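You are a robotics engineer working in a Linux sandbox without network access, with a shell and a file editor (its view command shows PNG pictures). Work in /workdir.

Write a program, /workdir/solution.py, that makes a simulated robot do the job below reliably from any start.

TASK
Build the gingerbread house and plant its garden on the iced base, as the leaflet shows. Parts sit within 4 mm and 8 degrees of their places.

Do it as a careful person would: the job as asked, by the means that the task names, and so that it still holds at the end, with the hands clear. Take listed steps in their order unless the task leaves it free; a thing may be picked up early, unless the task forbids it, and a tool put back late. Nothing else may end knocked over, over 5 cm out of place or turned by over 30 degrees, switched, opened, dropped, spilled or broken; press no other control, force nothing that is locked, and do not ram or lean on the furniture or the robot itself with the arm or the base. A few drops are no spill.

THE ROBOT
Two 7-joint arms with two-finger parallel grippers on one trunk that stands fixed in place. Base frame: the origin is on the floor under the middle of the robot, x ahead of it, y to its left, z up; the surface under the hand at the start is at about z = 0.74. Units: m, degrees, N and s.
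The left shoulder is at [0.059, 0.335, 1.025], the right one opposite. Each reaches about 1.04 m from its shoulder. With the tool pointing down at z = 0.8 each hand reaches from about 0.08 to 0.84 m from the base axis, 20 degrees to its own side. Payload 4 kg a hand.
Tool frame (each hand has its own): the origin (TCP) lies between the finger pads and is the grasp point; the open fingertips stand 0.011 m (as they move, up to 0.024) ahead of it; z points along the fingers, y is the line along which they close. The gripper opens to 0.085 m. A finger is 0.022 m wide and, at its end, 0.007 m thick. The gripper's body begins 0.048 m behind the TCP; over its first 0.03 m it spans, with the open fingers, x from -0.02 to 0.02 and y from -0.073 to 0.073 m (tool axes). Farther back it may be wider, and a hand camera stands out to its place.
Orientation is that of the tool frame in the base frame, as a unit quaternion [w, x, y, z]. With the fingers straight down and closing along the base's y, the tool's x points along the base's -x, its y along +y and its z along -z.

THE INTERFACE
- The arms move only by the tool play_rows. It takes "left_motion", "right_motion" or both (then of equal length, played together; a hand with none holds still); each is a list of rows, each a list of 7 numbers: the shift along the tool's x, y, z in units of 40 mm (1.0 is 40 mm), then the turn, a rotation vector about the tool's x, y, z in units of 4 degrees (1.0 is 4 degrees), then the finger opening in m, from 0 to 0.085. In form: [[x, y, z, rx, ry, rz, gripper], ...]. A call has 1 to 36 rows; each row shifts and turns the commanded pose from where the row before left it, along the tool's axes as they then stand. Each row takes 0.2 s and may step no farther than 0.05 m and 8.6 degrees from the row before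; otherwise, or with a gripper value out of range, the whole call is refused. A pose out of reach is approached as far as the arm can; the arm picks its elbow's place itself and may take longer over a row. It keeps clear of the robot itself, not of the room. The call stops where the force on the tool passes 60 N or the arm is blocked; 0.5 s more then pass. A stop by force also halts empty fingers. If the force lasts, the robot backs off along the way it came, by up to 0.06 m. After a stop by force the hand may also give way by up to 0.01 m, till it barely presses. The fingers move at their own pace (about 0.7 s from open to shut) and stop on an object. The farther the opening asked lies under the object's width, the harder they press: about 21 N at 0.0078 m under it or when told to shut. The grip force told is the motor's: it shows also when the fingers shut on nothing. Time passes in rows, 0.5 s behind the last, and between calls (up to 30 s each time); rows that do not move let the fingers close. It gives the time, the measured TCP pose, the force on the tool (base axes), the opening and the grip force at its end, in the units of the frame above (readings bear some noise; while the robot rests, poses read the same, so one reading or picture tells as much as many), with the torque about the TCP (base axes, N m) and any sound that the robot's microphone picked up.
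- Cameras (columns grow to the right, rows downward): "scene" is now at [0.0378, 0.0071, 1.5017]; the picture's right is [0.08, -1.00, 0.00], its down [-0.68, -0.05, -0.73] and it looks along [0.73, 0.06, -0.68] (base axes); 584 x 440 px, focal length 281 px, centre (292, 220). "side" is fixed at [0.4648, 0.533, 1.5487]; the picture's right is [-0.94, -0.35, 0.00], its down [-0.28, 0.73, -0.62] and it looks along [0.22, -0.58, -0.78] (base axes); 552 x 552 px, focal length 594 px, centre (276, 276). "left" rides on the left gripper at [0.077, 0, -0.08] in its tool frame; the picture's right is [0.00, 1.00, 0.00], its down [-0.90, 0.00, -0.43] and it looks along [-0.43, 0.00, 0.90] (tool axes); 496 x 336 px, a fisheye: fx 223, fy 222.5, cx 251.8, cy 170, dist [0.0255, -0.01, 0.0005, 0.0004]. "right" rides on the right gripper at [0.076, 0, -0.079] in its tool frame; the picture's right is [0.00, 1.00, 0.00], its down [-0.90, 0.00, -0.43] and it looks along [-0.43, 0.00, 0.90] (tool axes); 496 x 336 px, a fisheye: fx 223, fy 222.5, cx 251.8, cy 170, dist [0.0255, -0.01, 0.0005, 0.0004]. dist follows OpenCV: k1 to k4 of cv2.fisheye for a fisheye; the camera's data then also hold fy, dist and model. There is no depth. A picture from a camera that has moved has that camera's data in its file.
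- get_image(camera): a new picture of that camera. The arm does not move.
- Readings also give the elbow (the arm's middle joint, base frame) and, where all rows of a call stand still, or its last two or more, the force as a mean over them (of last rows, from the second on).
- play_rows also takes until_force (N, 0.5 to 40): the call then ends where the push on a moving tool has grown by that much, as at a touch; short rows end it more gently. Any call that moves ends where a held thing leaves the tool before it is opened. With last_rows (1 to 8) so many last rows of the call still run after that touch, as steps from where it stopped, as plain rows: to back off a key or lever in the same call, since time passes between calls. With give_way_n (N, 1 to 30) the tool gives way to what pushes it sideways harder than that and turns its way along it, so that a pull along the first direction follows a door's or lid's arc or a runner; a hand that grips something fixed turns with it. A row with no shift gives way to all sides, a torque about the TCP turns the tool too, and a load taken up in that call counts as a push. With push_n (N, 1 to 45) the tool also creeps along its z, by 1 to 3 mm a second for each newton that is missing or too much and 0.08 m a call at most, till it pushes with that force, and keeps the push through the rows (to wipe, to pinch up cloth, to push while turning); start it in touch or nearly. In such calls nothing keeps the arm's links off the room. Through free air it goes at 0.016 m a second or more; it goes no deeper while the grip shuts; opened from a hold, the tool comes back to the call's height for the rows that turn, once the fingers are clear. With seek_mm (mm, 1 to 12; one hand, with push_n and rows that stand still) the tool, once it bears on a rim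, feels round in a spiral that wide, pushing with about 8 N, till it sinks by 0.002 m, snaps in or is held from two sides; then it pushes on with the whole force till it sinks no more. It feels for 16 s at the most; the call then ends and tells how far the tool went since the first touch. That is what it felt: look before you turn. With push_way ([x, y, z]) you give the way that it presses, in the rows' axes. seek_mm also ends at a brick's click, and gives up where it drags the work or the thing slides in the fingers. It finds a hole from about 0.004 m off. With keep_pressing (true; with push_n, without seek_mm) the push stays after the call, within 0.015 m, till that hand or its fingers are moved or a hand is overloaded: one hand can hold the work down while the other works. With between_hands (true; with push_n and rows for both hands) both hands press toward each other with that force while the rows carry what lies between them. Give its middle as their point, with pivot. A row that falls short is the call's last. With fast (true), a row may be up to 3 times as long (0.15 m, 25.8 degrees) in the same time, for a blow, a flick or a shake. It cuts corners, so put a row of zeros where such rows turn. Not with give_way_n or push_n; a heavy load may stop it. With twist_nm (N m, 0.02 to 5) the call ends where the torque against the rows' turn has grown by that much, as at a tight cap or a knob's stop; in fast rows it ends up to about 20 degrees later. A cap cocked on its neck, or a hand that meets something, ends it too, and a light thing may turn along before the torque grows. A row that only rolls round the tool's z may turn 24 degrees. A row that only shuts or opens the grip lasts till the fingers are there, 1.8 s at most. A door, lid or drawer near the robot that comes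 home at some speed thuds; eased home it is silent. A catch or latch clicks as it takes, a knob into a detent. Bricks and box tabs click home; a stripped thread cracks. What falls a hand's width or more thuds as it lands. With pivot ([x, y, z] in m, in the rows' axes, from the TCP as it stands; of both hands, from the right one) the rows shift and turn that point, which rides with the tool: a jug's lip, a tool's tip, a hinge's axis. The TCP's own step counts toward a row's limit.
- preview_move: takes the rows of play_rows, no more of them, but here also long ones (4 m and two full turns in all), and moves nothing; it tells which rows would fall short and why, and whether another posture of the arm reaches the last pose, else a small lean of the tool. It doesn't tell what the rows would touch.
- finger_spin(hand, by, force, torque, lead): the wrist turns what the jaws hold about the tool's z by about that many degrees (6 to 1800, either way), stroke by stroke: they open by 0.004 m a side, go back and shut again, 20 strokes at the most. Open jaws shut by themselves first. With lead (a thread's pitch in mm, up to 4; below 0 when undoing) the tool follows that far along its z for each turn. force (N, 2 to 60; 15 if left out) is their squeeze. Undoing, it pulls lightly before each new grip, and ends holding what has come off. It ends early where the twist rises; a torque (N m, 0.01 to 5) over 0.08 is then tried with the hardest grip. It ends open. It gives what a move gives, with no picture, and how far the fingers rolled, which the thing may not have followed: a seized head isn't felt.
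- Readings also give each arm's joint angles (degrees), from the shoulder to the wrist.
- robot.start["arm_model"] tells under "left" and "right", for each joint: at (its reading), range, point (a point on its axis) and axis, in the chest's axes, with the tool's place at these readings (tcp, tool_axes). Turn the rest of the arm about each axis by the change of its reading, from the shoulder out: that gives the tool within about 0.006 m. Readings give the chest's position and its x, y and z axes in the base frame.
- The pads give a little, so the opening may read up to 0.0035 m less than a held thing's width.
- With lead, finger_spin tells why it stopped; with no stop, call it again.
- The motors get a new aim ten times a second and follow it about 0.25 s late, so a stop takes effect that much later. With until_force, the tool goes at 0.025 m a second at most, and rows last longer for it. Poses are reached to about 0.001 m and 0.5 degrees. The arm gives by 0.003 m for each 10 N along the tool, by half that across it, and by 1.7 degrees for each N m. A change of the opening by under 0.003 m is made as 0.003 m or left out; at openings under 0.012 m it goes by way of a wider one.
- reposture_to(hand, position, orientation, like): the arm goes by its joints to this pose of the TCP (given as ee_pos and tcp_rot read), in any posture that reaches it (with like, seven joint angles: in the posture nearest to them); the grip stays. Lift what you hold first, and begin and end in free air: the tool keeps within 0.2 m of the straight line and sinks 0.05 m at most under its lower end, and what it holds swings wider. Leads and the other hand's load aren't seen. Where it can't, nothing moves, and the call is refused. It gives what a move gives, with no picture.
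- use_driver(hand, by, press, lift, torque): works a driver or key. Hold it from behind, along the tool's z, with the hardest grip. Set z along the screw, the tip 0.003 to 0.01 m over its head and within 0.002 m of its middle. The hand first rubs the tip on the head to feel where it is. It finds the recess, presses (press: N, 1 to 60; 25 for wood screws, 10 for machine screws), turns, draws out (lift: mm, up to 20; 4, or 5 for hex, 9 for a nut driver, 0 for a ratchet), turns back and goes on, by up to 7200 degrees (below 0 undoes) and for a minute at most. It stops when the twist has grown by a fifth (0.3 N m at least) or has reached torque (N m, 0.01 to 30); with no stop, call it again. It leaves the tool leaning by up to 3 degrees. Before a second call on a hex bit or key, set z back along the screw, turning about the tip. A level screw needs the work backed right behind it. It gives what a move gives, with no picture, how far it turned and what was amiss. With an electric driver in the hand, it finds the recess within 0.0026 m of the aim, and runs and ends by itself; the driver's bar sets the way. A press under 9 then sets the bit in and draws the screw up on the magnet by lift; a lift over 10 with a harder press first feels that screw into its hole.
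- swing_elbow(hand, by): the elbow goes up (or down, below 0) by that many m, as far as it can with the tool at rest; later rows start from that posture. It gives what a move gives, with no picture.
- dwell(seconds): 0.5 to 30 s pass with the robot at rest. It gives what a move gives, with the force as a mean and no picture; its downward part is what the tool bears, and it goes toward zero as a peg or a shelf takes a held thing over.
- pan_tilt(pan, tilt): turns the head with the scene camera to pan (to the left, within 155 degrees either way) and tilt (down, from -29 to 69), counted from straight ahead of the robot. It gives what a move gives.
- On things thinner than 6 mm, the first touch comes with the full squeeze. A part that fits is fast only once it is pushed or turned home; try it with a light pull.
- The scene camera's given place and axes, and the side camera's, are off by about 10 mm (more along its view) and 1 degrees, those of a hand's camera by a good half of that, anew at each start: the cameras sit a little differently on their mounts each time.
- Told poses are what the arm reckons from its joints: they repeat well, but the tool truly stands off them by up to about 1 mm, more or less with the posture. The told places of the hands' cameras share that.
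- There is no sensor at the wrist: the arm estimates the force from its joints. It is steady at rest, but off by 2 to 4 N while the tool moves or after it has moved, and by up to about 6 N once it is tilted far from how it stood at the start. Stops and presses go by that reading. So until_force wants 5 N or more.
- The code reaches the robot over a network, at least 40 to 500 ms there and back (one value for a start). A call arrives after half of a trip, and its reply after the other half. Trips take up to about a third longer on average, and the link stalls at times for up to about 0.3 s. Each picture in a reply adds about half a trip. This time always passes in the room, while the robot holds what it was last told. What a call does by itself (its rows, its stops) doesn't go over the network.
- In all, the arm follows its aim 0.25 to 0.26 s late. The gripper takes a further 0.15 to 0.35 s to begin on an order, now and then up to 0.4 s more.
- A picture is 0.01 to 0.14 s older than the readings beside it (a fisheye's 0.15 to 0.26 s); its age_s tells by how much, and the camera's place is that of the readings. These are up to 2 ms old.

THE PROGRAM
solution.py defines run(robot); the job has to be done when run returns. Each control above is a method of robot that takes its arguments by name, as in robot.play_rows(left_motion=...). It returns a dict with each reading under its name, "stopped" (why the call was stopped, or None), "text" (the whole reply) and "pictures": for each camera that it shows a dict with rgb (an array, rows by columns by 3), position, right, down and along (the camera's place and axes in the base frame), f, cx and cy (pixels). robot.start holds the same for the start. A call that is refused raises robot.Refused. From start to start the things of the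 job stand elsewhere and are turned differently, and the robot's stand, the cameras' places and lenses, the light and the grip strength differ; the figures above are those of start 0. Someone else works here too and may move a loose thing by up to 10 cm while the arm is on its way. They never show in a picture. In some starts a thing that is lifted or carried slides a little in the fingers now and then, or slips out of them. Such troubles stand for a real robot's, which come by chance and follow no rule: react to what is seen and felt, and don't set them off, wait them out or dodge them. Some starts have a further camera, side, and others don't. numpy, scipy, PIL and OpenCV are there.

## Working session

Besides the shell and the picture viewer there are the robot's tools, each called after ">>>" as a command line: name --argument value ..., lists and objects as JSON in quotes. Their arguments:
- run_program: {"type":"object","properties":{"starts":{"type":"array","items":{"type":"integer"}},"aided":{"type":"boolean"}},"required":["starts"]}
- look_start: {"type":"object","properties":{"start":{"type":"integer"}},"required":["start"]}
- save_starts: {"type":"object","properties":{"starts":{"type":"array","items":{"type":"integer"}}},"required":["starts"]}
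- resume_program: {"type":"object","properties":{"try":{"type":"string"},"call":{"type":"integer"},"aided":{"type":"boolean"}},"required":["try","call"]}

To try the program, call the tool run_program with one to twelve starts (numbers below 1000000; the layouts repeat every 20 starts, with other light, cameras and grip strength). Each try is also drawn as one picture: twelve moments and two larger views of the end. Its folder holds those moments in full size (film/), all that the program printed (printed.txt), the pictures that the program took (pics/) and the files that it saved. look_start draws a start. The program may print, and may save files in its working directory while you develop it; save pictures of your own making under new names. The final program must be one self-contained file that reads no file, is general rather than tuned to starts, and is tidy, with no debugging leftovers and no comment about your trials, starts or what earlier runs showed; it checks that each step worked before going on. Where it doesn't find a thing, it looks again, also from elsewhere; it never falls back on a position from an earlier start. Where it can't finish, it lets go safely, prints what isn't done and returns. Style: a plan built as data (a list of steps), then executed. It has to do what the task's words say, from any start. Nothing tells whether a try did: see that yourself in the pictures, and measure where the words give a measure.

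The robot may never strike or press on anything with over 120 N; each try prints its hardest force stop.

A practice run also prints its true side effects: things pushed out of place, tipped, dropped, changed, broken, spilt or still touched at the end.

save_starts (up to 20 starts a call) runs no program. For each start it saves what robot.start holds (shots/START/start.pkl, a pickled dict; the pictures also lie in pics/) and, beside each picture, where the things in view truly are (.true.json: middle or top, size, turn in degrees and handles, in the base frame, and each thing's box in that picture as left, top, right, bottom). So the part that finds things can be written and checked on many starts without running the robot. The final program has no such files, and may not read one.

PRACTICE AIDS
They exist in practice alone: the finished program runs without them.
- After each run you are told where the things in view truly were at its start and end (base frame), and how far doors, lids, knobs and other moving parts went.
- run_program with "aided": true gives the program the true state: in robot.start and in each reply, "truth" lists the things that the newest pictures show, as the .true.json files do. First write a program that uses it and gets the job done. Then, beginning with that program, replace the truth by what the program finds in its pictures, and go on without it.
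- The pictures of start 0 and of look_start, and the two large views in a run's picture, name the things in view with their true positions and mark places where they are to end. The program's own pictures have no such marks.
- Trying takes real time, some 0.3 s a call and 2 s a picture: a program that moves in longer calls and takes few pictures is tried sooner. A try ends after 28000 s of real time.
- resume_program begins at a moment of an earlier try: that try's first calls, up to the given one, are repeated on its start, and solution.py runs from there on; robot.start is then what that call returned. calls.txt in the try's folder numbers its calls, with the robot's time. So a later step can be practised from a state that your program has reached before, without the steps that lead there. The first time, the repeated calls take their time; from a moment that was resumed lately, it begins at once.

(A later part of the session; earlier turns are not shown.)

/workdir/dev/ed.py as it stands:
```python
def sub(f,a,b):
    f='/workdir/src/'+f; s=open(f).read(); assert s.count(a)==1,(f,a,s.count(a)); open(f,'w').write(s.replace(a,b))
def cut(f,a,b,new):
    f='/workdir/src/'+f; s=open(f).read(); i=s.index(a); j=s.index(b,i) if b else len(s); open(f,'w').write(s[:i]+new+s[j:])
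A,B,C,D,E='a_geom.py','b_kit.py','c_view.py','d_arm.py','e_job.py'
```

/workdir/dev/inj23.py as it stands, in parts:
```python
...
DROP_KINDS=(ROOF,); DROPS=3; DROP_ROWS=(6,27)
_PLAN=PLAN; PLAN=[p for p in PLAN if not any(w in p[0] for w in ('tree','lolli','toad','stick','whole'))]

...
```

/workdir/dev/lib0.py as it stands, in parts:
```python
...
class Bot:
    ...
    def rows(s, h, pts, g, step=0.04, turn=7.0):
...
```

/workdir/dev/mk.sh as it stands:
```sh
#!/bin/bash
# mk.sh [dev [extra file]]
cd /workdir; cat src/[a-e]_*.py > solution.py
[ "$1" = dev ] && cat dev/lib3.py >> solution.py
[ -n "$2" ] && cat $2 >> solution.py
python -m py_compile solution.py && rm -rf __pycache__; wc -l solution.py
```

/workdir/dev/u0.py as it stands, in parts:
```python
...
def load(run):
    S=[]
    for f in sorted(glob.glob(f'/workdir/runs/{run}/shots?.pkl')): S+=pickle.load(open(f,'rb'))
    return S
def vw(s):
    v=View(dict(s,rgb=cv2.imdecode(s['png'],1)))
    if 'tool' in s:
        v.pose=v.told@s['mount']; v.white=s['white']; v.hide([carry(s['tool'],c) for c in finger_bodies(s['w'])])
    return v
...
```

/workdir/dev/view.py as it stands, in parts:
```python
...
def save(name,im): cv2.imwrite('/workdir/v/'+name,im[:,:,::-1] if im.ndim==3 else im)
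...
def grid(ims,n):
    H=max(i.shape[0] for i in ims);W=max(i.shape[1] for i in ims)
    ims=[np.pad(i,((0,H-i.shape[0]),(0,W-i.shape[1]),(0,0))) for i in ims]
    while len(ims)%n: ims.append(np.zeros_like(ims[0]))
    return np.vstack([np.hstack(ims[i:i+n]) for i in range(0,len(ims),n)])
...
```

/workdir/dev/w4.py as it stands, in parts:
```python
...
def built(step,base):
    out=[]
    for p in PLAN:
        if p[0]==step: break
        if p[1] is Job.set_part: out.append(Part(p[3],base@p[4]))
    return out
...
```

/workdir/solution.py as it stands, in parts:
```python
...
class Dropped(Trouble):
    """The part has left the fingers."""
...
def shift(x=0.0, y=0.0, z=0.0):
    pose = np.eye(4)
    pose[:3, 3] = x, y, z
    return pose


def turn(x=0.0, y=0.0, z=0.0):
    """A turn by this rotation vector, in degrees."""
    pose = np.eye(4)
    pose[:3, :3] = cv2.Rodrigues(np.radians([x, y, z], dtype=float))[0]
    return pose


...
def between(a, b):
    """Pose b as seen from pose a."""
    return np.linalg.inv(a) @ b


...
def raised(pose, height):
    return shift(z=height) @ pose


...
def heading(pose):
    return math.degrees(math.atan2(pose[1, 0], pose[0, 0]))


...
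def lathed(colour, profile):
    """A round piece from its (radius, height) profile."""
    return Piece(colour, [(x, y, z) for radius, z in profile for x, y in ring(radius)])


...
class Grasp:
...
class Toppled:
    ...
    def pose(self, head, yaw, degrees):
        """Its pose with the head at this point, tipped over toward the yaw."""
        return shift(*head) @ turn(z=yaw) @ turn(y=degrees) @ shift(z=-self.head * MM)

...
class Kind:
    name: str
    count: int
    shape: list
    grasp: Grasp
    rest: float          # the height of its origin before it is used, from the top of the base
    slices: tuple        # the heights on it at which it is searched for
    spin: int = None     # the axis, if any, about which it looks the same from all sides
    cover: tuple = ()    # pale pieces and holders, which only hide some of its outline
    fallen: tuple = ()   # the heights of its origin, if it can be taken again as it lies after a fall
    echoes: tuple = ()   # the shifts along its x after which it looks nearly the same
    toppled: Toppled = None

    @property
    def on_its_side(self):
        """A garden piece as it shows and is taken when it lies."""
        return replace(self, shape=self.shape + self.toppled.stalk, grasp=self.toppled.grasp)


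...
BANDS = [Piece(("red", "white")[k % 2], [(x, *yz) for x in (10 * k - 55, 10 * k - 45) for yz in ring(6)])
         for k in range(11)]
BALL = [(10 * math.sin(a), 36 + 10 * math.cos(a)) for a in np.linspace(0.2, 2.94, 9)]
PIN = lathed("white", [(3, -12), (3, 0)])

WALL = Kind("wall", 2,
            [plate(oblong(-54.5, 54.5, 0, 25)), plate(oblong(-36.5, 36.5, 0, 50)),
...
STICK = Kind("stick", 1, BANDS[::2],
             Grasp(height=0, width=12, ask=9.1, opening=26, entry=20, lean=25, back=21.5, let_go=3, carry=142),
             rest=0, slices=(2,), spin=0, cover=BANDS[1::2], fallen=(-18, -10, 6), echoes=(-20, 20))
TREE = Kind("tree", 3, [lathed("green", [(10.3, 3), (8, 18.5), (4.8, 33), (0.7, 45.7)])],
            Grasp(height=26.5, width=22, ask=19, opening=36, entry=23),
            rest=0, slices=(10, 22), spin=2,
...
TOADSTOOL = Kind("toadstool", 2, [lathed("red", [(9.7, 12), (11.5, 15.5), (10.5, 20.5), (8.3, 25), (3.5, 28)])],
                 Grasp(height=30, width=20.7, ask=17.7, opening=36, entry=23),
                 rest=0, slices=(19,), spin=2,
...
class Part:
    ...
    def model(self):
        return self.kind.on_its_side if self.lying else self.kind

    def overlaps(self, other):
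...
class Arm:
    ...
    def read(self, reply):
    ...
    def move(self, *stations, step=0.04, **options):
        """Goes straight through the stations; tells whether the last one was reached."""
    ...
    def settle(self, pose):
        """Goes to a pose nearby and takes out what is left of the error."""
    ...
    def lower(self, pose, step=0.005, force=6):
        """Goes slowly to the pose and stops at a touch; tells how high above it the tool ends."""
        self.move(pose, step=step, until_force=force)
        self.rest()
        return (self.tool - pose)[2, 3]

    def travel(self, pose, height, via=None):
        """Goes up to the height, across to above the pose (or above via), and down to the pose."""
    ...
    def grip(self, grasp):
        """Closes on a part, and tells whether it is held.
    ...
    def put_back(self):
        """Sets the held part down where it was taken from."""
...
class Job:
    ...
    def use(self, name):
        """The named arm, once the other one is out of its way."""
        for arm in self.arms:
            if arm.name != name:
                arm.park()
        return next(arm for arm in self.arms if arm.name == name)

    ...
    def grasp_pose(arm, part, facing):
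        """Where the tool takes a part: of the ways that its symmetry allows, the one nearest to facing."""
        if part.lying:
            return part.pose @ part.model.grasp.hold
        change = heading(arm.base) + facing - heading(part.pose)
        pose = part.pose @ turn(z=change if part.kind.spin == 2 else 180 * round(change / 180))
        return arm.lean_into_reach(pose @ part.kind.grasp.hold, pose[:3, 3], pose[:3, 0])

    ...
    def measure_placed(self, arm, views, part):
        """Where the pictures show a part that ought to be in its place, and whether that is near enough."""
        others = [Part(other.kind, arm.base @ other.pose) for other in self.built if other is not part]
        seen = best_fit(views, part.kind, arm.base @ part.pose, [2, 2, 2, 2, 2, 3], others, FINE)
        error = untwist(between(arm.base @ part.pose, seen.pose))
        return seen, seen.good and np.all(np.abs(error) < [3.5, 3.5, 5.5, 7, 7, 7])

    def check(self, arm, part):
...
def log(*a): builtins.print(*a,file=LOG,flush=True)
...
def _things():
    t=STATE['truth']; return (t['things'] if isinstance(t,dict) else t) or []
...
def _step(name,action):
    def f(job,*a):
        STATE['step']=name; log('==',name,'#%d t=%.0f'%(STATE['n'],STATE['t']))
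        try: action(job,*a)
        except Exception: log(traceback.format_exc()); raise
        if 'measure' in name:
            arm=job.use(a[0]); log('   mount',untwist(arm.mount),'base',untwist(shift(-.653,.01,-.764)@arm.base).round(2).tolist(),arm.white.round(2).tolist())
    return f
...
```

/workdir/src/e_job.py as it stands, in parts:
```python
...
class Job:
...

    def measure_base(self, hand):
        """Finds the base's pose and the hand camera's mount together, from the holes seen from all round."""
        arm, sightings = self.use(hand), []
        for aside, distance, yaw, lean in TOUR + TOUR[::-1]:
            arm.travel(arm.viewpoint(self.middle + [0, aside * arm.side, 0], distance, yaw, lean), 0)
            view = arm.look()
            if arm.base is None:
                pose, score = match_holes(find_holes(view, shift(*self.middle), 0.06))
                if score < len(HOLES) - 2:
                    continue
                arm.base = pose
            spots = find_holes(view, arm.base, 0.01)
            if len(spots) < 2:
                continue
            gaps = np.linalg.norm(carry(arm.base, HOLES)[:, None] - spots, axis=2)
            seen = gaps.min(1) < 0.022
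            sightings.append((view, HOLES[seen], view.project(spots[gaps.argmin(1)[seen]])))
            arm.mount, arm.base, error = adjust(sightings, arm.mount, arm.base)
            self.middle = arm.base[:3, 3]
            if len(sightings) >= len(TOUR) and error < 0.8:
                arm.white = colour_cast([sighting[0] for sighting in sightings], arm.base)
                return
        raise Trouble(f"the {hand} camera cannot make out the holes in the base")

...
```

```bash
cd /workdir && python3 - <<'E'
exec(open('dev/ed.py').read())
sub(B,'''    fallen: tuple = ()   # the heights of its origin, if it can be taken again as it lies after a fall
''','''    fallen: tuple = ()   # the heights of its origin, if it can be taken again as it lies after a fall
    pinch: Grasp = None  # the grasp for that, if the usual one reaches too far under it
''')
sub(B,'''             Grasp(height=0, width=12, ask=9.1, opening=26, entry=20, lean=25, back=21.5, let_go=3, carry=142),
             rest=0, slices=(2,), spin=0, cover=BANDS[1::2], fallen=(-18, -10, 6), echoes=(-20, 20))
''','''             replace(STICK_PINCH, back=17.5, let_go=6.5, inside=11),
             rest=0, slices=(2,), spin=0, cover=BANDS[1::2], fallen=(-18, -10, 6), pinch=STICK_PINCH, echoes=(-20, 20))
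''')
sub(B,'''PIN = lathed("white", [(3, -12), (3, 0)])
''','''PIN = lathed("white", [(3, -12), (3, 0)])
STICK_PINCH = Grasp(height=0, width=12, ask=9.1, opening=26, entry=20, lean=25, back=21.5, let_go=3, carry=142)
''')
sub(B,'''        return self.kind.on_its_side if self.lying else self.kind
''','''        """Its kind, as it shows and is taken where it now is."""
        if self.astray and self.kind.pinch:
            return replace(self.kind, grasp=self.kind.pinch)
        return self.kind.on_its_side if self.lying else self.kind
''')
sub(B,"Grasp(height=26.5, width=22","Grasp(height=25.5, width=22")
sub(B,"Grasp(height=30, width=20.7","Grasp(height=28, width=20.7")
sub(E,"pose @ part.kind.grasp.hold, pose[:3, 3], pose[:3, 0])","pose @ part.model.grasp.hold, pose[:3, 3], pose[:3, 0])")
sub(E,'''        return seen, seen.good and np.all(np.abs(error) < [3.5, 3.5, 5.5, 7, 7, 7])
''','''        keeled_over = part.kind.toppled and error[2] < -2.5  # a round head hardly shows its tilt
        return seen, seen.good and not keeled_over and np.all(np.abs(error) < [3.5, 3.5, 5.5, 7, 7, 7])
''')
E
cat > dev/inj6.py <<'E'


# ======== the stick is set several times; then dropped several times
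import os
_rng=np.random.default_rng(int.from_bytes(os.urandom(4),'little')); _play=Arm.play; _D=dict(armed=False,left=0)
_seat=Job.seat
def seat(s,arm,kind,place,wary):
    if kind.name=='stick' and _D['left']: _D['left']-=1; _D['armed']=True; _D['row']=int(_rng.integers(4,22))
    try: return _seat(s,arm,kind,place,wary)
    finally: _D['armed']=False
Job.seat=seat
def play(s,rows,**k):
    if _D['armed'] and s.holding:
        r=_D['row']; _D['row']-=len(rows)
        if r<len(rows):
            _D['armed']=False; rows=[list(x) for x in rows[:r+3]]
            for x in rows[r:]: x[6]=s.opening+0.012
            try: _play(s,rows+[[0]*6+[s.opening+0.012]]*2,**k)
            finally: log('    INJECT drop near',(between(s.base,s.tool)[:3,3]*1000).round(0))
            s.holding=None; s.aim=s.tool; raise Dropped('x')
    return _play(s,rows,**k)
Arm.play=play
def report(job):
    log('TRUE',[(x['name'][-5:],(np.array(x['centre'])*1000).round().astype(int).tolist(),x['yaw'],x['tilt']) for x in _things() if 'stick' in x['name'] or 'roof' in x['name']])
def back_to_cradle(job,drops):
    report(job); arm=job.use('right'); placed=job.built.pop(); part=Part(STICK,arm.base@placed.pose,astray=True)
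    tool=part.pose@STICK_PINCH.hold; arm.opening=0.016
    arm.travel(raised(tool,0.03),0.9); arm.settle(raised(tool,0.03)); arm.lower(raised(tool,0.002),step=0.002)
    assert arm.grip(STICK_PINCH)
    arm.move(raised(arm.aim,0.03),step=0.006); arm.taken_at=job.cradle@STICK_PINCH.hold; arm.put_back()
    job.waiting.append(Part(STICK,job.cradle)); _D['left']=drops
_take=Job.take
def take(s,arm,part,facing):
    r=_take(s,arm,part,facing)
    if part.kind is STICK:
        report(s)
        if r and not hasattr(s,'cradle'): s.cradle=arm.aim@np.linalg.inv(arm.holding.hold); s.cradle=shift(*s.cradle[:3,3])@turn(z=heading(s.cradle)); s.cr_tool=arm.aim
    return r
Job.take=take
def back_to_cradle(job,drops):
    report(job); arm=job.use('right'); placed=job.built.pop(); part=Part(STICK,arm.base@placed.pose,astray=True)
    tool=part.pose@STICK_PINCH.hold; arm.opening=0.016
    arm.travel(raised(tool,0.03),0.9); arm.settle(raised(tool,0.03)); arm.lower(raised(tool,0.002),step=0.002)
    assert arm.grip(STICK_PINCH)
    arm.move(raised(arm.aim,0.03),step=0.006); arm.taken_at=job.cr_tool@shift(z=-0.006); arm.put_back()
    job.waiting.append(Part(STICK,job.cradle)); _D['left']=drops
_S=PLAN[12]
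PLAN=PLAN[:13]+[x for d in DROP_SEQ for x in (('back',_step('back',back_to_cradle),d),_S)]+[('end',report)] if (DROP_SEQ:=(0,0,1,1,1,1)) else 0
E
sed -i '/^def back_to_cradle/{x;s/^/x/;/^x$/{x;N;N;N;N;N;N;d};x}' dev/inj6.py; grep -c "def back_to" dev/inj6.py; dev/mk.sh dev dev/inj6.py && python3 -c "import ast;ast.parse(open('solution.py').read())"
```

```text
1
1354 solution.py
```

>>> run_program --starts '[910,911,912]' --aided true

```text
start 910: the program ran to its end; ended at 1998 s after 1123 calls; force stops 0; side effects: none; picture: runs/049_start910/film.png
truly, at the start (base frame, m): gingerbread wall middle [0.723, 0.235, 0.773], turned -90.0 degrees; gingerbread gable middle [0.793, 0.235, 0.792], turned -90.0 degrees; gingerbread roof middle [0.648, 0.235, 0.759], turned 0.0 degrees; gingerbread wall middle [0.723, -0.255, 0.773], turned -90.0 degrees; gingerbread gable middle [0.793, -0.255, 0.792], turned -90.0 degrees; gingerbread roof middle [0.648, -0.255, 0.759], turned 0.0 degrees; peppermint stick middle [0.799, -0.01, 0.764], turned 0.0 degrees; sugar tree middle [0.568, 0.155, 0.78], turned -90.0 degrees; sugar tree middle [0.568, 0.251, 0.78], turned -90.0 degrees; sugar tree middle [0.568, -0.25, 0.78], turned -90.0 degrees; orange lollipop middle [0.568, 0.203, 0.78], turned -90.0 degrees; orange lollipop middle [0.568, -0.31, 0.78], turned -90.0 degrees; red toadstool middle [0.568, 0.299, 0.771], turned -90.0 degrees; red toadstool middle [0.568, -0.19, 0.771], turned -90.0 degrees; iced base middle [0.653, -0.01, 0.759], turned -90.0 degrees; green work board middle [0.683, -0.01, 0.752], turned -90.0 degrees
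truly, at the end (base frame, m): gingerbread wall middle [0.651, 0.03, 0.789], turned 179.0 degrees; gingerbread gable middle [0.611, -0.009, 0.808], turned -90.0 degrees; gingerbread roof middle [0.649, 0.026, 0.842], turned 89.0 degrees; gingerbread wall middle [0.651, -0.05, 0.789], turned -1.0 degrees; gingerbread gable middle [0.691, -0.01, 0.808], turned -91.0 degrees; gingerbread roof middle [0.641, -0.044, 0.842], turned -91.0 degrees; peppermint stick middle [0.653, -0.009, 0.858], turned -91.0 degrees; sugar tree middle [0.568, 0.155, 0.78], turned -90.0 degrees; sugar tree middle [0.568, 0.251, 0.78], turned -90.0 degrees; sugar tree middle [0.568, -0.25, 0.78], turned -90.0 degrees; orange lollipop middle [0.568, 0.203, 0.78], turned -90.0 degrees; orange lollipop middle [0.568, -0.31, 0.78], turned -90.0 degrees; red toadstool middle [0.568, 0.299, 0.771], turned -90.0 degrees; red toadstool middle [0.568, -0.19, 0.771], turned -90.0 degrees; iced base middle [0.651, -0.01, 0.759], turned -90.0 degrees; green work board middle [0.683, -0.01, 0.752], turned -90.0 degrees
The stick slipped out of the fingers; looking for it.
The stick slipped out of the fingers; looking for it.
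The stick slipped out of the fingers; looking for it.
The stick slipped out of the fingers; looking for it.
The house is built and the garden planted.

start 911: the program ran to its end; ended at 1329 s after 715 calls; force stops 0; side effects: none; picture: runs/049_start911/film.png
truly, at the start (base frame, m): gingerbread wall middle [0.723, 0.235, 0.773], turned -90.0 degrees; gingerbread gable middle [0.793, 0.235, 0.792], turned -90.0 degrees; gingerbread roof middle [0.648, 0.235, 0.759], turned 0.0 degrees; gingerbread wall middle [0.723, -0.255, 0.773], turned -90.0 degrees; gingerbread gable middle [0.793, -0.255, 0.792], turned -90.0 degrees; gingerbread roof middle [0.648, -0.255, 0.759], turned 0.0 degrees; peppermint stick middle [0.799, -0.01, 0.764], turned 0.0 degrees; sugar tree middle [0.568, 0.155, 0.78], turned -90.0 degrees; sugar tree middle [0.568, 0.251, 0.78], turned -90.0 degrees; sugar tree middle [0.568, -0.25, 0.78], turned -90.0 degrees; orange lollipop middle [0.568, 0.203, 0.78], turned -90.0 degrees; orange lollipop middle [0.568, -0.31, 0.78], turned -90.0 degrees; red toadstool middle [0.568, 0.299, 0.771], turned -90.0 degrees; red toadstool middle [0.568, -0.19, 0.771], turned -90.0 degrees; iced base middle [0.653, -0.01, 0.759], turned -90.0 degrees; green work board middle [0.683, -0.01, 0.752], turned -90.0 degrees
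truly, at the end (base frame, m): gingerbread wall middle [0.649, 0.026, 0.789], turned 178.0 degrees; gingerbread gable middle [0.609, -0.012, 0.808], turned -92.0 degrees; gingerbread roof middle [0.661, 0.025, 0.843], turned 78.0 degrees; gingerbread wall middle [0.647, -0.054, 0.789], turned -3.0 degrees; gingerbread gable middle [0.688, -0.016, 0.808], turned -92.0 degrees; gingerbread roof middle [0.727, -0.064, 0.804], turned -103.0 degrees; peppermint stick middle [0.782, -0.041, 0.754], turned -26.0 degrees; sugar tree middle [0.568, 0.155, 0.78], turned -90.0 degrees; sugar tree middle [0.568, 0.251, 0.78], turned -90.0 degrees; sugar tree middle [0.568, -0.25, 0.78], turned -90.0 degrees; orange lollipop middle [0.568, 0.203, 0.78], turned -90.0 degrees; orange lollipop middle [0.568, -0.31, 0.78], turned -90.0 degrees; red toadstool middle [0.568, 0.299, 0.771], turned -90.0 degrees; red toadstool middle [0.568, -0.19, 0.771], turned -90.0 degrees
The stick slipped out of the fingers; looking for it.
Stopped at 'peppermint stick on the ridge': the stick could not be set in its place. Not done: peppermint stick on the ridge; back; peppermint stick on the ridge; back; peppermint stick on the ridge; back; peppermint stick on the ridge; back; peppermint stick on the ridge; end.

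start 912: the program ran to its end; ended at 1326 s after 833 calls; force stops 0; side effects: none; picture: runs/049_start912/film.png
truly, at the start (base frame, m): gingerbread wall middle [0.723, 0.235, 0.773], turned -90.0 degrees; gingerbread gable middle [0.793, 0.235, 0.792], turned -90.0 degrees; gingerbread roof middle [0.648, 0.235, 0.759], turned 0.0 degrees; gingerbread wall middle [0.723, -0.255, 0.773], turned -90.0 degrees; gingerbread gable middle [0.793, -0.255, 0.792], turned -90.0 degrees; gingerbread roof middle [0.648, -0.255, 0.759], turned 0.0 degrees; peppermint stick middle [0.799, -0.01, 0.764], turned 0.0 degrees; sugar tree middle [0.568, 0.155, 0.78], turned -90.0 degrees; sugar tree middle [0.568, 0.251, 0.78], turned -90.0 degrees; sugar tree middle [0.568, -0.25, 0.78], turned -90.0 degrees; orange lollipop middle [0.568, 0.203, 0.78], turned -90.0 degrees; orange lollipop middle [0.568, -0.31, 0.78], turned -90.0 degrees; red toadstool middle [0.568, 0.299, 0.771], turned -90.0 degrees; red toadstool middle [0.568, -0.19, 0.771], turned -90.0 degrees; iced base middle [0.653, -0.01, 0.759], turned -90.0 degrees; green work board middle [0.683, -0.01, 0.752], turned -90.0 degrees
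truly, at the end (base frame, m): gingerbread wall middle [0.653, 0.03, 0.789], turned 180.0 degrees; gingerbread gable middle [0.613, -0.01, 0.808], turned -90.0 degrees; gingerbread roof middle [0.651, 0.025, 0.842], turned 90.0 degrees; gingerbread wall middle [0.653, -0.05, 0.789], turned 0.0 degrees; gingerbread gable middle [0.693, -0.011, 0.808], turned -90.0 degrees; gingerbread roof middle [0.653, -0.045, 0.842], turned -90.0 degrees; peppermint stick middle [0.782, -0.053, 0.763], turned 68.0 degrees; sugar tree middle [0.568, 0.155, 0.78], turned -90.0 degrees; sugar tree middle [0.568, 0.251, 0.78], turned -90.0 degrees; sugar tree middle [0.568, -0.25, 0.78], turned -90.0 degrees; orange lollipop middle [0.568, 0.203, 0.78], turned -90.0 degrees; orange lollipop middle [0.568, -0.31, 0.78], turned -90.0 degrees; red toadstool middle [0.568, 0.299, 0.771], turned -90.0 degrees; red toadstool middle [0.568, -0.19, 0.771], turned -90.0 degrees
The stick slipped out of the fingers; looking for it.
The stick slipped out of the fingers; looking for it.
The stick slipped out of the fingers; looking for it.
Stopped at 'peppermint stick on the ridge': [ 0.8 -0.1  0.8] is out of the right arm's reach. Not done: peppermint stick on the ridge; back; peppermint stick on the ridge; end.
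```

```bash
cd /workdir; for s in 910 911 912; do echo "#### $s"; sed -n '/== pepper/,$p' runs/049_start$s/log.txt | grep -v -E 'File "|~~~|raise |try: |^$|Traceback|reach_round stick \[[0-9]+, |False sq 0.[0-9]$' | sed -E "s/shares.*//; s/#[0-9]+ //; s/ +/ /g; s/\[ /[/g; s/stopped in row [0-9]+ .(right|left) hand.: //; s/' roof', //g; s/'stick', /S/; s/, /,/g; s/measure_//; s/ stick//" | cut -c1-125 | head -75; done
```

```text
#### 910
== peppermint on the ridge t=0
 parts [67,68] [(798.1,-8.8,762.1,90.1)] 
 fit reach_round [69] [-0.2 -0.2 0.1 -0.0 -0.1 -0.1] 0.80/122 err[1.0 0.6 -1.8] tilt9
 grip True w 12.1 sq 16.1
TRUE [([653,25,842],90.0,35),([654,-45,842],-90.0,35),(S[799,-10,764],0.0,9)]
 fit hold [70] [0.3 -0.3 -0.0 -0.0 0.2 0.1] 0.78/79 err[0.5 -0.5 -1.5] tilt18
 lower [-0.3 0.3 0.6] False sq 15.6
 fit placed [71,72] [0.3 -0.2 -1.7 0.0 -1.1 -0.6] 0.75/150 err[0.1 -1.1 -3.0] tilt31
== back t=0
TRUE [([653,25,842],90.0,35),([654,-45,842],-90.0,35),(S[652,-10,859],-90.0,31)]
 grip True w 12.1 sq 15.8
 lower [0.2 0.7 1.6] False sq 16.0
== peppermint on the ridge t=734
 parts [73,74] [(798.1,-9.5,761.6,89.5)] 
 fit reach_round [75] [-0.4 -0.2 0.2 -0.0 -0.0 0.1] 0.84/121 err[1.1 0.7 -2.2] tilt19
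 grip True w 12.1 sq 11.1
TRUE [([651,25,842],90.0,35),([653,-45,842],-90.0,35),(S[799,-11,764],0.0,19)]
 fit hold [76] [-0.7 -0.4 -0.5 -0.0 0.3 0.1] 0.77/81 err[0.2 -0.6 -2.0] tilt27
 lower [0.3 0.5 0.2] False sq 10.8
 fit placed [77,78] [-1.3 -0.3 -1.0 0.0 -0.4 -0.6] 0.78/150 err[0.5 -1.1 -2.4] tilt27
== back t=0
TRUE [([652,25,842],90.0,35),([654,-45,842],-90.0,35),(S[654,-10,859],-90.0,27)]
 grip True w 12.1 sq 15.1
 lower [-0.2 0.4 1.6] False sq 15.0
== peppermint on the ridge t=854
 parts [79,80] [(796.5,-8.2,761.9,89.9)] 
 fit reach_round [81] [-0.3 -0.2 0.2 -0.0 -0.1 -0.1] 0.79/122 err[1.6 0.3 -1.9] tilt9
 grip True w 12.1 sq 10.8
TRUE [([651,25,842],89.0,35),([653,-45,842],-91.0,35),(S[797,-10,764],0.0,9)]
 fit hold [82] [0.1 -0.1 0.0 -0.0 1.2 -0.3] 0.71/82 err[0.9 -0.4 -2.1] tilt19
 lower [-0.5 0.1 0.4] False sq 10.3
 fit placed [83,84] [0.2 -0.3 -0.9 0.0 -0.2 -0.8] 0.83/151 err[0.0 -1.1 -2.3] tilt9
== back t=0
TRUE [([651,25,842],89.0,35),([654,-45,842],-91.0,35),(S[652,-10,859],-91.0,9)]
 grip True w 12.1 sq 15.8
 lower [0.2 0.0 2.2] False sq 15.7
== peppermint on the ridge t=968
 parts [85,86] [(797.1,-9.6,761.4,89.7)] 
 fit reach_round [87] [-0.4 0.1 0.4 -0.0 -0.0 -0.2] 0.81/122 err[1.1 1.0 -2.3] tilt9
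 grip True w 12.1 sq 10.6
TRUE [([651,25,842],89.0,35),([654,-45,842],-91.0,35),(S[798,-11,764],0.0,9)]
 INJECT drop near [-8.0 -0.0 142.0]
PRINT The slipped out of the fingers; looking for it.
 fit placed [88,89] [-21.8 4.8 -0.5 -0.0 -0.4 -1.8] 0.05/168 err[111.0 52.6 94.3] tilt56
 fit placed [88,89,90,91,92] [-0.0 1.6 -0.5 -0.0 -0.1 -0.6] 0.01/413 err[133.3 47.2 95.0] tilt56
 parts [88,89,90,91,92] [] 
 parts [93,94,95,96] [] 
 parts [97,98,99,100,101] [] 
 parts [102,103,104,105] [(785.7,34.2,760.8,37.2)] 
 parts [106,107] [(785.3,36.1,760.5,35.9)] 
 fit reach_round [108] [-0.1 -0.2 0.1 -0.0 -0.0 0.4] 0.79/121 err[0.2 1.1 -1.4] tilt56
 grip True w 12.1 sq 16.6
TRUE [([651,25,842],89.0,35),([654,-45,842],-91.0,35),(S[786,35,762],-40.0,56)]
 fit hold [109] [-0.8 -0.3 -3.5 -0.0 0.3 -0.6] 0.86/85 err[0.1 -1.3 -1.7] tilt38
 lower [-0.2 0.5 -2.8] False sq 16.0
 fit placed [110,111] [-0.2 -0.7 -1.0 0.0 -0.2 -1.4] 0.85/150 err[0.6 -1.5 -2.4] tilt38
== back t=0
TRUE [([651,25,842],89.0,35),([654,-44,842],-91.0,35),(S[653,-10,859],-91.0,38)]
 grip True w 12.1 sq 11.2
 lower [0.5 0.6 1.0] False sq 11.4
== peppermint on the ridge t=1273
 parts [112,113] [(796.6,-8.1,761.9,89.8)] 
 fit reach_round [114] [-0.3 -0.3 0.2 -0.0 -0.0 -0.0] 0.77/122 err[1.7 0.1 -1.9] tilt63
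 grip True w 12.1 sq 9.6
TRUE [([650,26,842],89.0,35),([653,-44,842],-91.0,35),(S[797,-10,764],0.0,63)]
 INJECT drop near [4.0 -2.0 143.0]
PRINT The slipped out of the fingers; looking for it.
 fit placed [115,116] [1.1 3.6 0.7 -0.0 -0.3 -2.3] 0.03/154 err[68.3 -93.6 86.0] tilt64
 fit placed [115,116,117,118,119] [1.1 3.5 1.1 0.0 -0.1 -0.4] 0.02/414 err[64.8 -95.9 86.6] tilt64
 parts [115,116,117,118,119] [] 
 parts [120,121,122,123] [(715.1,-107.7,769.6,96.2)] 
 parts [124,125] [(715.1,-108.5,770.0,96.1)] 
 fit reach_round [126] [-0.0 0.5 -0.0 0.0 0.2 -0.1] 0.80/124 err[0.3 0.3 -2.1] tilt63
 grip True w 12.1 sq 11.2
TRUE [([650,26,841],89.0,35),([653,-44,841],-91.0,35),(S[715,-109,772],176.0,63)]
#### 911
== peppermint on the ridge t=0
 parts [73,74] [(798.7,-10.2,762.9,90.0)] 
 fit reach_round [75] [-0.1 -0.1 0.5 0.0 -0.1 0.1] 0.80/156 err[-0.3 0.1 -0.6] tilt9
 grip True w 12.0 sq 16.2
TRUE [([653,24,842],90.0,35),([653,-46,842],-90.0,35),(S[799,-10,764],0.0,9)]
 fit hold [76] [0.2 0.0 -0.2 0.0 0.1 -0.1] 0.78/105 err[0.1 -0.0 -0.6] tilt17
 lower [-0.2 0.0 -0.4] False sq 16.8
 fit placed [77,78] [0.1 0.7 -1.4 0.0 -0.9 -0.0] 0.78/166 err[-0.4 -0.4 -1.7] tilt31
== back t=0
TRUE [([653,24,842],90.0,35),([653,-46,842],-90.0,35),(S[652,-11,859],-90.0,31)]
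 grip True w 12.0 sq 10.3
 lower [-0.3 -0.2 1.4] False sq 10.2
== peppermint on the ridge t=793
 parts [79,80] [(798.7,-10.9,763.4,90.1)] 
 fit reach_round [81] [-0.3 -0.3 0.3 0.0 -0.1 0.3] 0.81/153 err[-0.2 0.0 -0.4] tilt19
 grip True w 12.0 sq 16.3
TRUE [([653,25,842],90.0,35),([653,-45,842],-90.0,35),(S[799,-11,764],0.0,19)]
 fit hold [82] [-0.2 0.2 -0.2 0.0 1.2 0.2] 0.79/107 err[0.4 0.2 -0.2] tilt29
 lower [-0.1 -0.2 -0.6] False sq 17.1
 fit placed [83,84] [-0.3 0.3 -1.2 0.0 -0.4 -0.3] 0.83/166 err[0.2 0.2 -0.5] tilt27
== back t=0
TRUE [([653,25,842],90.0,35),([653,-45,842],-90.0,35),(S[653,-10,858],-90.0,27)]
 grip True w 12.0 sq 15.1
 lower [-0.1 -0.4 1.1] False sq 14.9
== peppermint on the ridge t=904
 parts [85,86] [(797.8,-10.8,763.3,90.1)] 
 fit reach_round [87] [-0.2 -0.3 0.4 -0.0 -0.1 0.1] 0.80/156 err[-0.0 -0.1 -0.4] tilt9
 grip True w 12.0 sq 9.8
TRUE [([653,25,842],90.0,35),([653,-45,842],-90.0,35),(S[798,-11,764],0.0,9)]
 stop right the held thing left the tool; the comm [0.7 2.6 -2.5]
PRINT The slipped out of the fingers; looking for it.
 fit placed [88,89] [-0.6 1.2 0.1 0.0 -0.1 -0.1] 0.01/166 err[129.2 -28.7 104.5] tilt5
 fit placed [88,89,90,91,92] [-2.7 -4.1 -1.8 -0.0 1.6 -1.0] 0.05/455 err[124.4 -31.9 106.4] tilt5
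 parts [88,89,90,91,92] [] 
 parts [93,94,95,96] [(780.5,-41.0,755.3,64.4)] 
 parts [97,98] [(781.0,-40.3,754.5,63.8)] 
 stop right the force on the tool changed by as mu [-0.9 1.2 0.9]
TRUE [([653,25,842],90.0,35),([653,-45,842],-90.0,35),(S[782,-40,754],-26.0,5)]
 parts [99,100] [(781.2,-40.0,754.3,64.0)] 
 stop right the force on the tool changed by as mu [-1.0 1.5 1.8]
TRUE [([653,25,842],90.0,35),([653,-45,842],-90.0,35),(S[782,-40,754],-26.0,6)]
 parts [101,102] [(781.2,-40.1,755.0,63.6)] 
 stop right the force on the tool changed by as mu [-0.8 0.9 -0.2]
TRUE [([653,25,842],90.0,35),([652,-45,842],-90.0,35),(S[782,-40,754],-26.0,6)]
 parts [103,104] [(781.3,-40.4,753.8,64.0)] 
 stop right the force on the tool changed by as mu [-1.0 2.7 -0.4]
TRUE [([660,6,853],105.0,31),([702,-46,857],-139.0,57),(S[782,-40,754],-26.0,6)]
 parts [105,106] [(781.2,-40.4,752.9,64.0)] 
 stop right the force on the tool changed by as mu [-0.5 2.4 -1.0]
TRUE [([661,24,844],80.0,32),([719,-63,813],-115.0,50),(S[782,-41,754],-26.0,6)]
 parts [107,108] [(781.2,-40.2,754.4,64.0)] 
 stop right the force on the tool changed by as mu [0.3 2.8 0.0]
TRUE [([661,25,843],79.0,35),([727,-63,804],-103.0,53),(S[782,-41,754],-26.0,6)]
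 parts [109,110] [(781.0,-40.2,753.7,64.0)] 
 stop right the force on the tool changed by as mu [-0.7 3.0 0.4]
TRUE [([661,25,843],79.0,35),([727,-64,804],-102.0,53),(S[782,-41,754],-26.0,6)]
 parts [111,112] [(781.2,-40.3,753.6,64.0)] 
 stop right the force on the tool changed by as mu [-0.5 1.6 0.7]
TRUE [([661,25,843],78.0,35),([727,-64,804],-102.0,52),(S[782,-41,754],-26.0,6)]
<run_path>.Trouble: the could not be set in its place
PRINT Stopped at 'peppermint on the ridge': the stick could not be set in its place. Not done: peppermint stick on the ridge;
end t=1329 calls 715 shots 113
#### 912
== peppermint on the ridge t=0
 parts [67,68] [(799.0,-10.0,763.5,90.1)] 
 fit reach_round [69] [-0.2 0.1 -0.1 -0.0 -0.0 0.0] 0.88/118 err[-0.2 0.1 -0.6] tilt9
 grip True w 12.0 sq 8.1
TRUE [([652,25,842],89.0,35),([653,-45,842],-91.0,35),(S[799,-10,764],0.0,9)]
 fit hold [70] [0.1 0.1 0.2 0.0 0.7 0.1] 0.85/78 err[-0.4 0.0 -0.9] tilt18
 lower [-0.8 0.2 -0.4] False sq 7.7
 fit placed [71,72] [0.4 0.0 -0.8 0.0 -0.4 -0.9] 0.88/154 err[-0.6 -0.1 -1.0] tilt9
== back t=0
TRUE [([652,25,842],89.0,35),([654,-45,842],-91.0,35),(S[652,-10,859],-91.0,9)]
 grip True w 12.0 sq 8.7
 lower [0.2 -0.1 1.7] False sq 9.2
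== peppermint on the ridge t=678
 parts [73,74] [(797.9,-12.9,763.4,-90.4)] 
 fit reach_round [75] [-0.1 0.6 -0.1 -0.0 0.0 0.5] 0.87/117 err[-0.3 0.5 -0.6] tilt9
 grip True w 12.0 sq 8.5
TRUE [([652,25,842],89.0,35),([654,-45,842],-91.0,35),(S[798,-13,764],-1.0,9)]
 fit hold [76] [0.3 0.0 0.1 0.0 0.5 -0.1] 0.86/79 err[-0.5 0.2 -0.1] tilt0
 lower [-0.0 -0.3 -0.4] False sq 8.6
 fit placed [77,78] [0.1 0.3 -0.6 0.0 -0.3 -0.8] 0.87/154 err[0.1 0.2 -0.8] tilt8
== back t=0
TRUE [([652,25,842],89.0,35),([653,-45,842],-91.0,35),(S[653,-10,859],-91.0,8)]
 grip True w 12.0 sq 8.8
 lower [0.1 0.5 1.0] False sq 8.7
== peppermint on the ridge t=783
 parts [79,80] [(798.2,-11.1,763.5,89.7)] 
 fit reach_round [81] [-0.0 0.2 -0.1 -0.0 -0.0 -0.1] 0.89/117 err[-0.1 -0.0 -0.5] tilt27
 grip True w 12.0 sq 8.3
TRUE [([652,25,842],89.0,35),([653,-45,842],-91.0,35),(S[798,-11,764],0.0,27)]
 fit hold [82] [-0.1 -0.2 -0.2 0.0 0.9 0.2] 0.88/78 err[0.2 0.3 -0.2] tilt18
 lower [-0.2 0.1 -0.4] False sq 8.4
 fit placed [83,84] [-0.3 0.2 -0.8 0.0 -0.2 -0.8] 0.85/154 err[-0.3 0.1 -1.0] tilt27
== back t=0
TRUE [([652,25,842],89.0,35),([653,-45,842],-91.0,35),(S[653,-10,859],-91.0,27)]
 grip True w 12.0 sq 8.8
 lower [0.4 0.3 1.4] False sq 8.5
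== peppermint on the ridge t=887
 parts [85,86] [(798.3,-10.5,763.2,90.1)] 
 fit reach_round [87] [-0.3 -0.2 -0.0 -0.0 -0.1 0.0] 0.89/119 err[0.2 -0.5 -0.8] tilt45
 grip True w 12.0 sq 8.8
TRUE [([651,25,842],90.0,35),([652,-45,842],-90.0,35),(S[798,-11,764],0.0,45)]
 INJECT drop near [-8.0 -0.0 131.0]
PRINT The slipped out of the fingers; looking for it.
 fit placed [88,89] [-2.8 0.4 -1.1 0.0 0.2 -0.6] 0.83/150 err[-0.8 0.3 -0.3] tilt27
== back t=0
TRUE [([651,25,842],90.0,35),([653,-45,842],-90.0,35),(S[655,-10,858],-90.0,27)]
 grip True w 12.0 sq 5.9
 lower [0.4 0.4 1.2] False sq 6.0
== peppermint on the ridge t=975
 parts [90,91] [(799.0,-8.7,763.4,90.1)] 
 fit reach_round [92] [-0.2 0.0 -0.1 -0.0 -0.0 0.0] 0.90/117 err[0.2 -0.0 -0.7] tilt34
 grip True w 12.0 sq 9.0
TRUE [([651,24,842],90.0,35),([653,-46,842],-90.0,35),(S[799,-9,764],0.0,34)]
 INJECT drop near [127.0 -9.0 143.0]
PRINT The slipped out of the fingers; looking for it.
 fit placed [93,94] [22.8 -4.6 0.4 -0.0 0.2 -0.2] 0.10/130 err[168.6 -2.0 95.7] tilt63
 fit placed [93,94,95,96,97] [0.3 -4.2 0.0 -0.0 -0.2 -0.2] 0.05/399 err[146.7 -1.7 94.2] tilt63
 parts [93,94,95,96,97] [] 
 parts [98,99,100,101] [(796.3,-11.1,768.1,89.9)] 
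 parts [102,103] [(799.2,-8.0,762.8,90.2)] 
 fit reach_round [104] [-0.3 -0.2 0.4 0.0 0.0 0.2] 0.88/120 err[-0.3 -0.4 -0.9] tilt63
 grip True w 12.0 sq 9.1
TRUE [([651,24,842],90.0,35),([653,-46,842],-90.0,35),(S[799,-8,764],0.0,63)]
 fit hold [105] [-1.0 0.2 0.2 0.0 0.1 -0.1] 0.80/81 err[0.0 -0.3 -1.3] tilt71
 lower [-0.5 -0.5 -0.6] False sq 8.4
 fit placed [106,107] [-0.8 0.4 -1.0 0.0 -0.2 -0.6] 0.84/156 err[0.2 -0.6 -0.2] tilt63
== back t=0
TRUE [([651,24,842],90.0,35),([653,-46,842],-90.0,35),(S[654,-11,858],-90.0,63)]
 grip True w 12.0 sq 5.7
 lower [0.1 0.0 1.3] False sq 5.9
== peppermint on the ridge t=1205
 parts [108,109] [(798.9,-10.7,763.3,89.9)] 
 fit reach_round [110] [-0.0 -0.2 -0.0 -0.0 -0.0 -0.0] 0.90/117 err[0.3 -0.1 -0.7] tilt55
 grip True w 12.0 sq 8.3
TRUE [([651,25,842],90.0,35),([653,-45,842],-90.0,35),(S[799,-11,764],0.0,55)]
```

```bash
cd /workdir && cat > dev/z6.py <<'E'
exec(open('dev/u0.py').read())
ims=[]
for run,idx in (('049_start911',(73,74,97,98)),('049_start912',(-1,-2))):
    S=load(run)
    for i in idx: ims.append(vw(S[i]).rgb)
save('z6.png',grid(ims,2))
E
python3 dev/z6.py; sed -n '/== pepper/,$p' runs/049_start911/log.txt | grep -E "lower|stop" | tail -17 | sed -E 's/ +/ /g' | cut -c1-60; for s in 910 912; do sed -n '/== pepper/,$p' runs/049_start$s/log.txt | grep -E "TRUE|INJ|stop|lower|Stopp" | tail -$((s==910?24:3)) | sed -E "s/#[0-9]+ //; s/ +/ /g; s/\[ /[/g; s/stopped in row [0-9]+ .(right|left) hand.: //; s/' roof', //g; s/'stick', /S/; s/, /,/g" | cut -c1-100; done
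```

```text
 stop right stopped in row 11 (right hand): the held thing l
 stop right stopped in row 12 (right hand): the force on the
 lower #602 [0.0 0.2 7.0] False sq 0.1
 stop right stopped in row 11 (right hand): the force on the
 lower #615 [0.4 0.2 7.1] False sq 0.3
 stop right stopped in row 11 (right hand): the force on the
 lower #632 [ 0.4 -0.1 6.3] False sq 0.5
 stop right stopped in row 11 (right hand): the force on the
 lower #649 [0.7 0.6 7.8] False sq 0.3
 stop right stopped in row 12 (right hand): the force on the
 lower #666 [0.7 0.8 8.6] False sq 0.0
 stop right stopped in row 11 (right hand): the force on the
 lower #677 [0.0 0.2 6.9] False sq 0.1
 stop right stopped in row 11 (right hand): the force on the
 lower #694 [-0.2 -0.3 7.4] False sq 0.6
 stop right stopped in row 12 (right hand): the force on the
 lower #711 [0.2 0.4 7.9] False sq 0.6
 lower [-0.3 -0.1 -0.2] False sq 0.1
TRUE [([650,26,841],89.0,35),([653,-44,841],-91.0,35),(S[715,-109,772],176.0,63)]
 lower [0.2 0.2 0.1] False sq 12.5
TRUE [([650,25,842],89.0,35),([643,-44,842],-91.0,35),(S[653,-10,859],-91.0,62)]
 lower [-0.0 0.3 -0.1] False sq 0.1
 lower [-0.5 0.3 2.1] False sq 16.1
 lower [0.1 0.9 0.0] False sq 0.0
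TRUE [([650,25,842],89.0,35),([642,-44,842],-91.0,35),(S[798,-11,764],-1.0,50)]
 INJECT drop near [76.0 -6.0 142.0]
 lower [1.7 -0.7 2.5] False sq 0.1
TRUE [([650,25,842],89.0,35),([642,-44,842],-91.0,35),(S[775,-23,754],-8.0,46)]
 lower [0.4 -0.4 1.7] False sq 0.1
TRUE [([649,25,842],89.0,35),([641,-45,842],-91.0,35),(S[775,-23,754],-8.0,46)]
 lower [-0.4 0.2 0.3] False sq 17.6
TRUE [([649,25,842],89.0,35),([641,-45,842],-91.0,35),(S[653,-10,858],-91.0,45)]
 lower [0.1 -0.4 0.1] False sq 0.1
 lower [-0.2 0.8 3.3] False sq 11.5
 lower [-0.9 0.0 0.1] False sq 0.1
TRUE [([649,25,842],89.0,35),([640,-45,842],-91.0,35),(S[797,-11,764],0.0,63)]
 INJECT drop near [-7.0 -1.0 131.0]
 lower [0.2 0.3 -0.0] False sq 0.2
TRUE [([649,25,842],89.0,35),([640,-45,842],-91.0,35),(S[665,-10,858],-91.0,44)]
 lower [-0.0 0.3 -0.0] False sq 11.4
TRUE [([649,26,842],89.0,35),([641,-44,842],-91.0,35),(S[653,-9,858],-91.0,45)]
TRUE [([651,25,842],90.0,35),([653,-45,842],-90.0,35),(S[799,-11,764],0.0,55)]
 INJECT drop near [-7.0 0.0 142.0]
PRINT Stopped at 'peppermint stick on the ridge': [0.8 -0.1 0.8] is out of the right arm's reach. No
```

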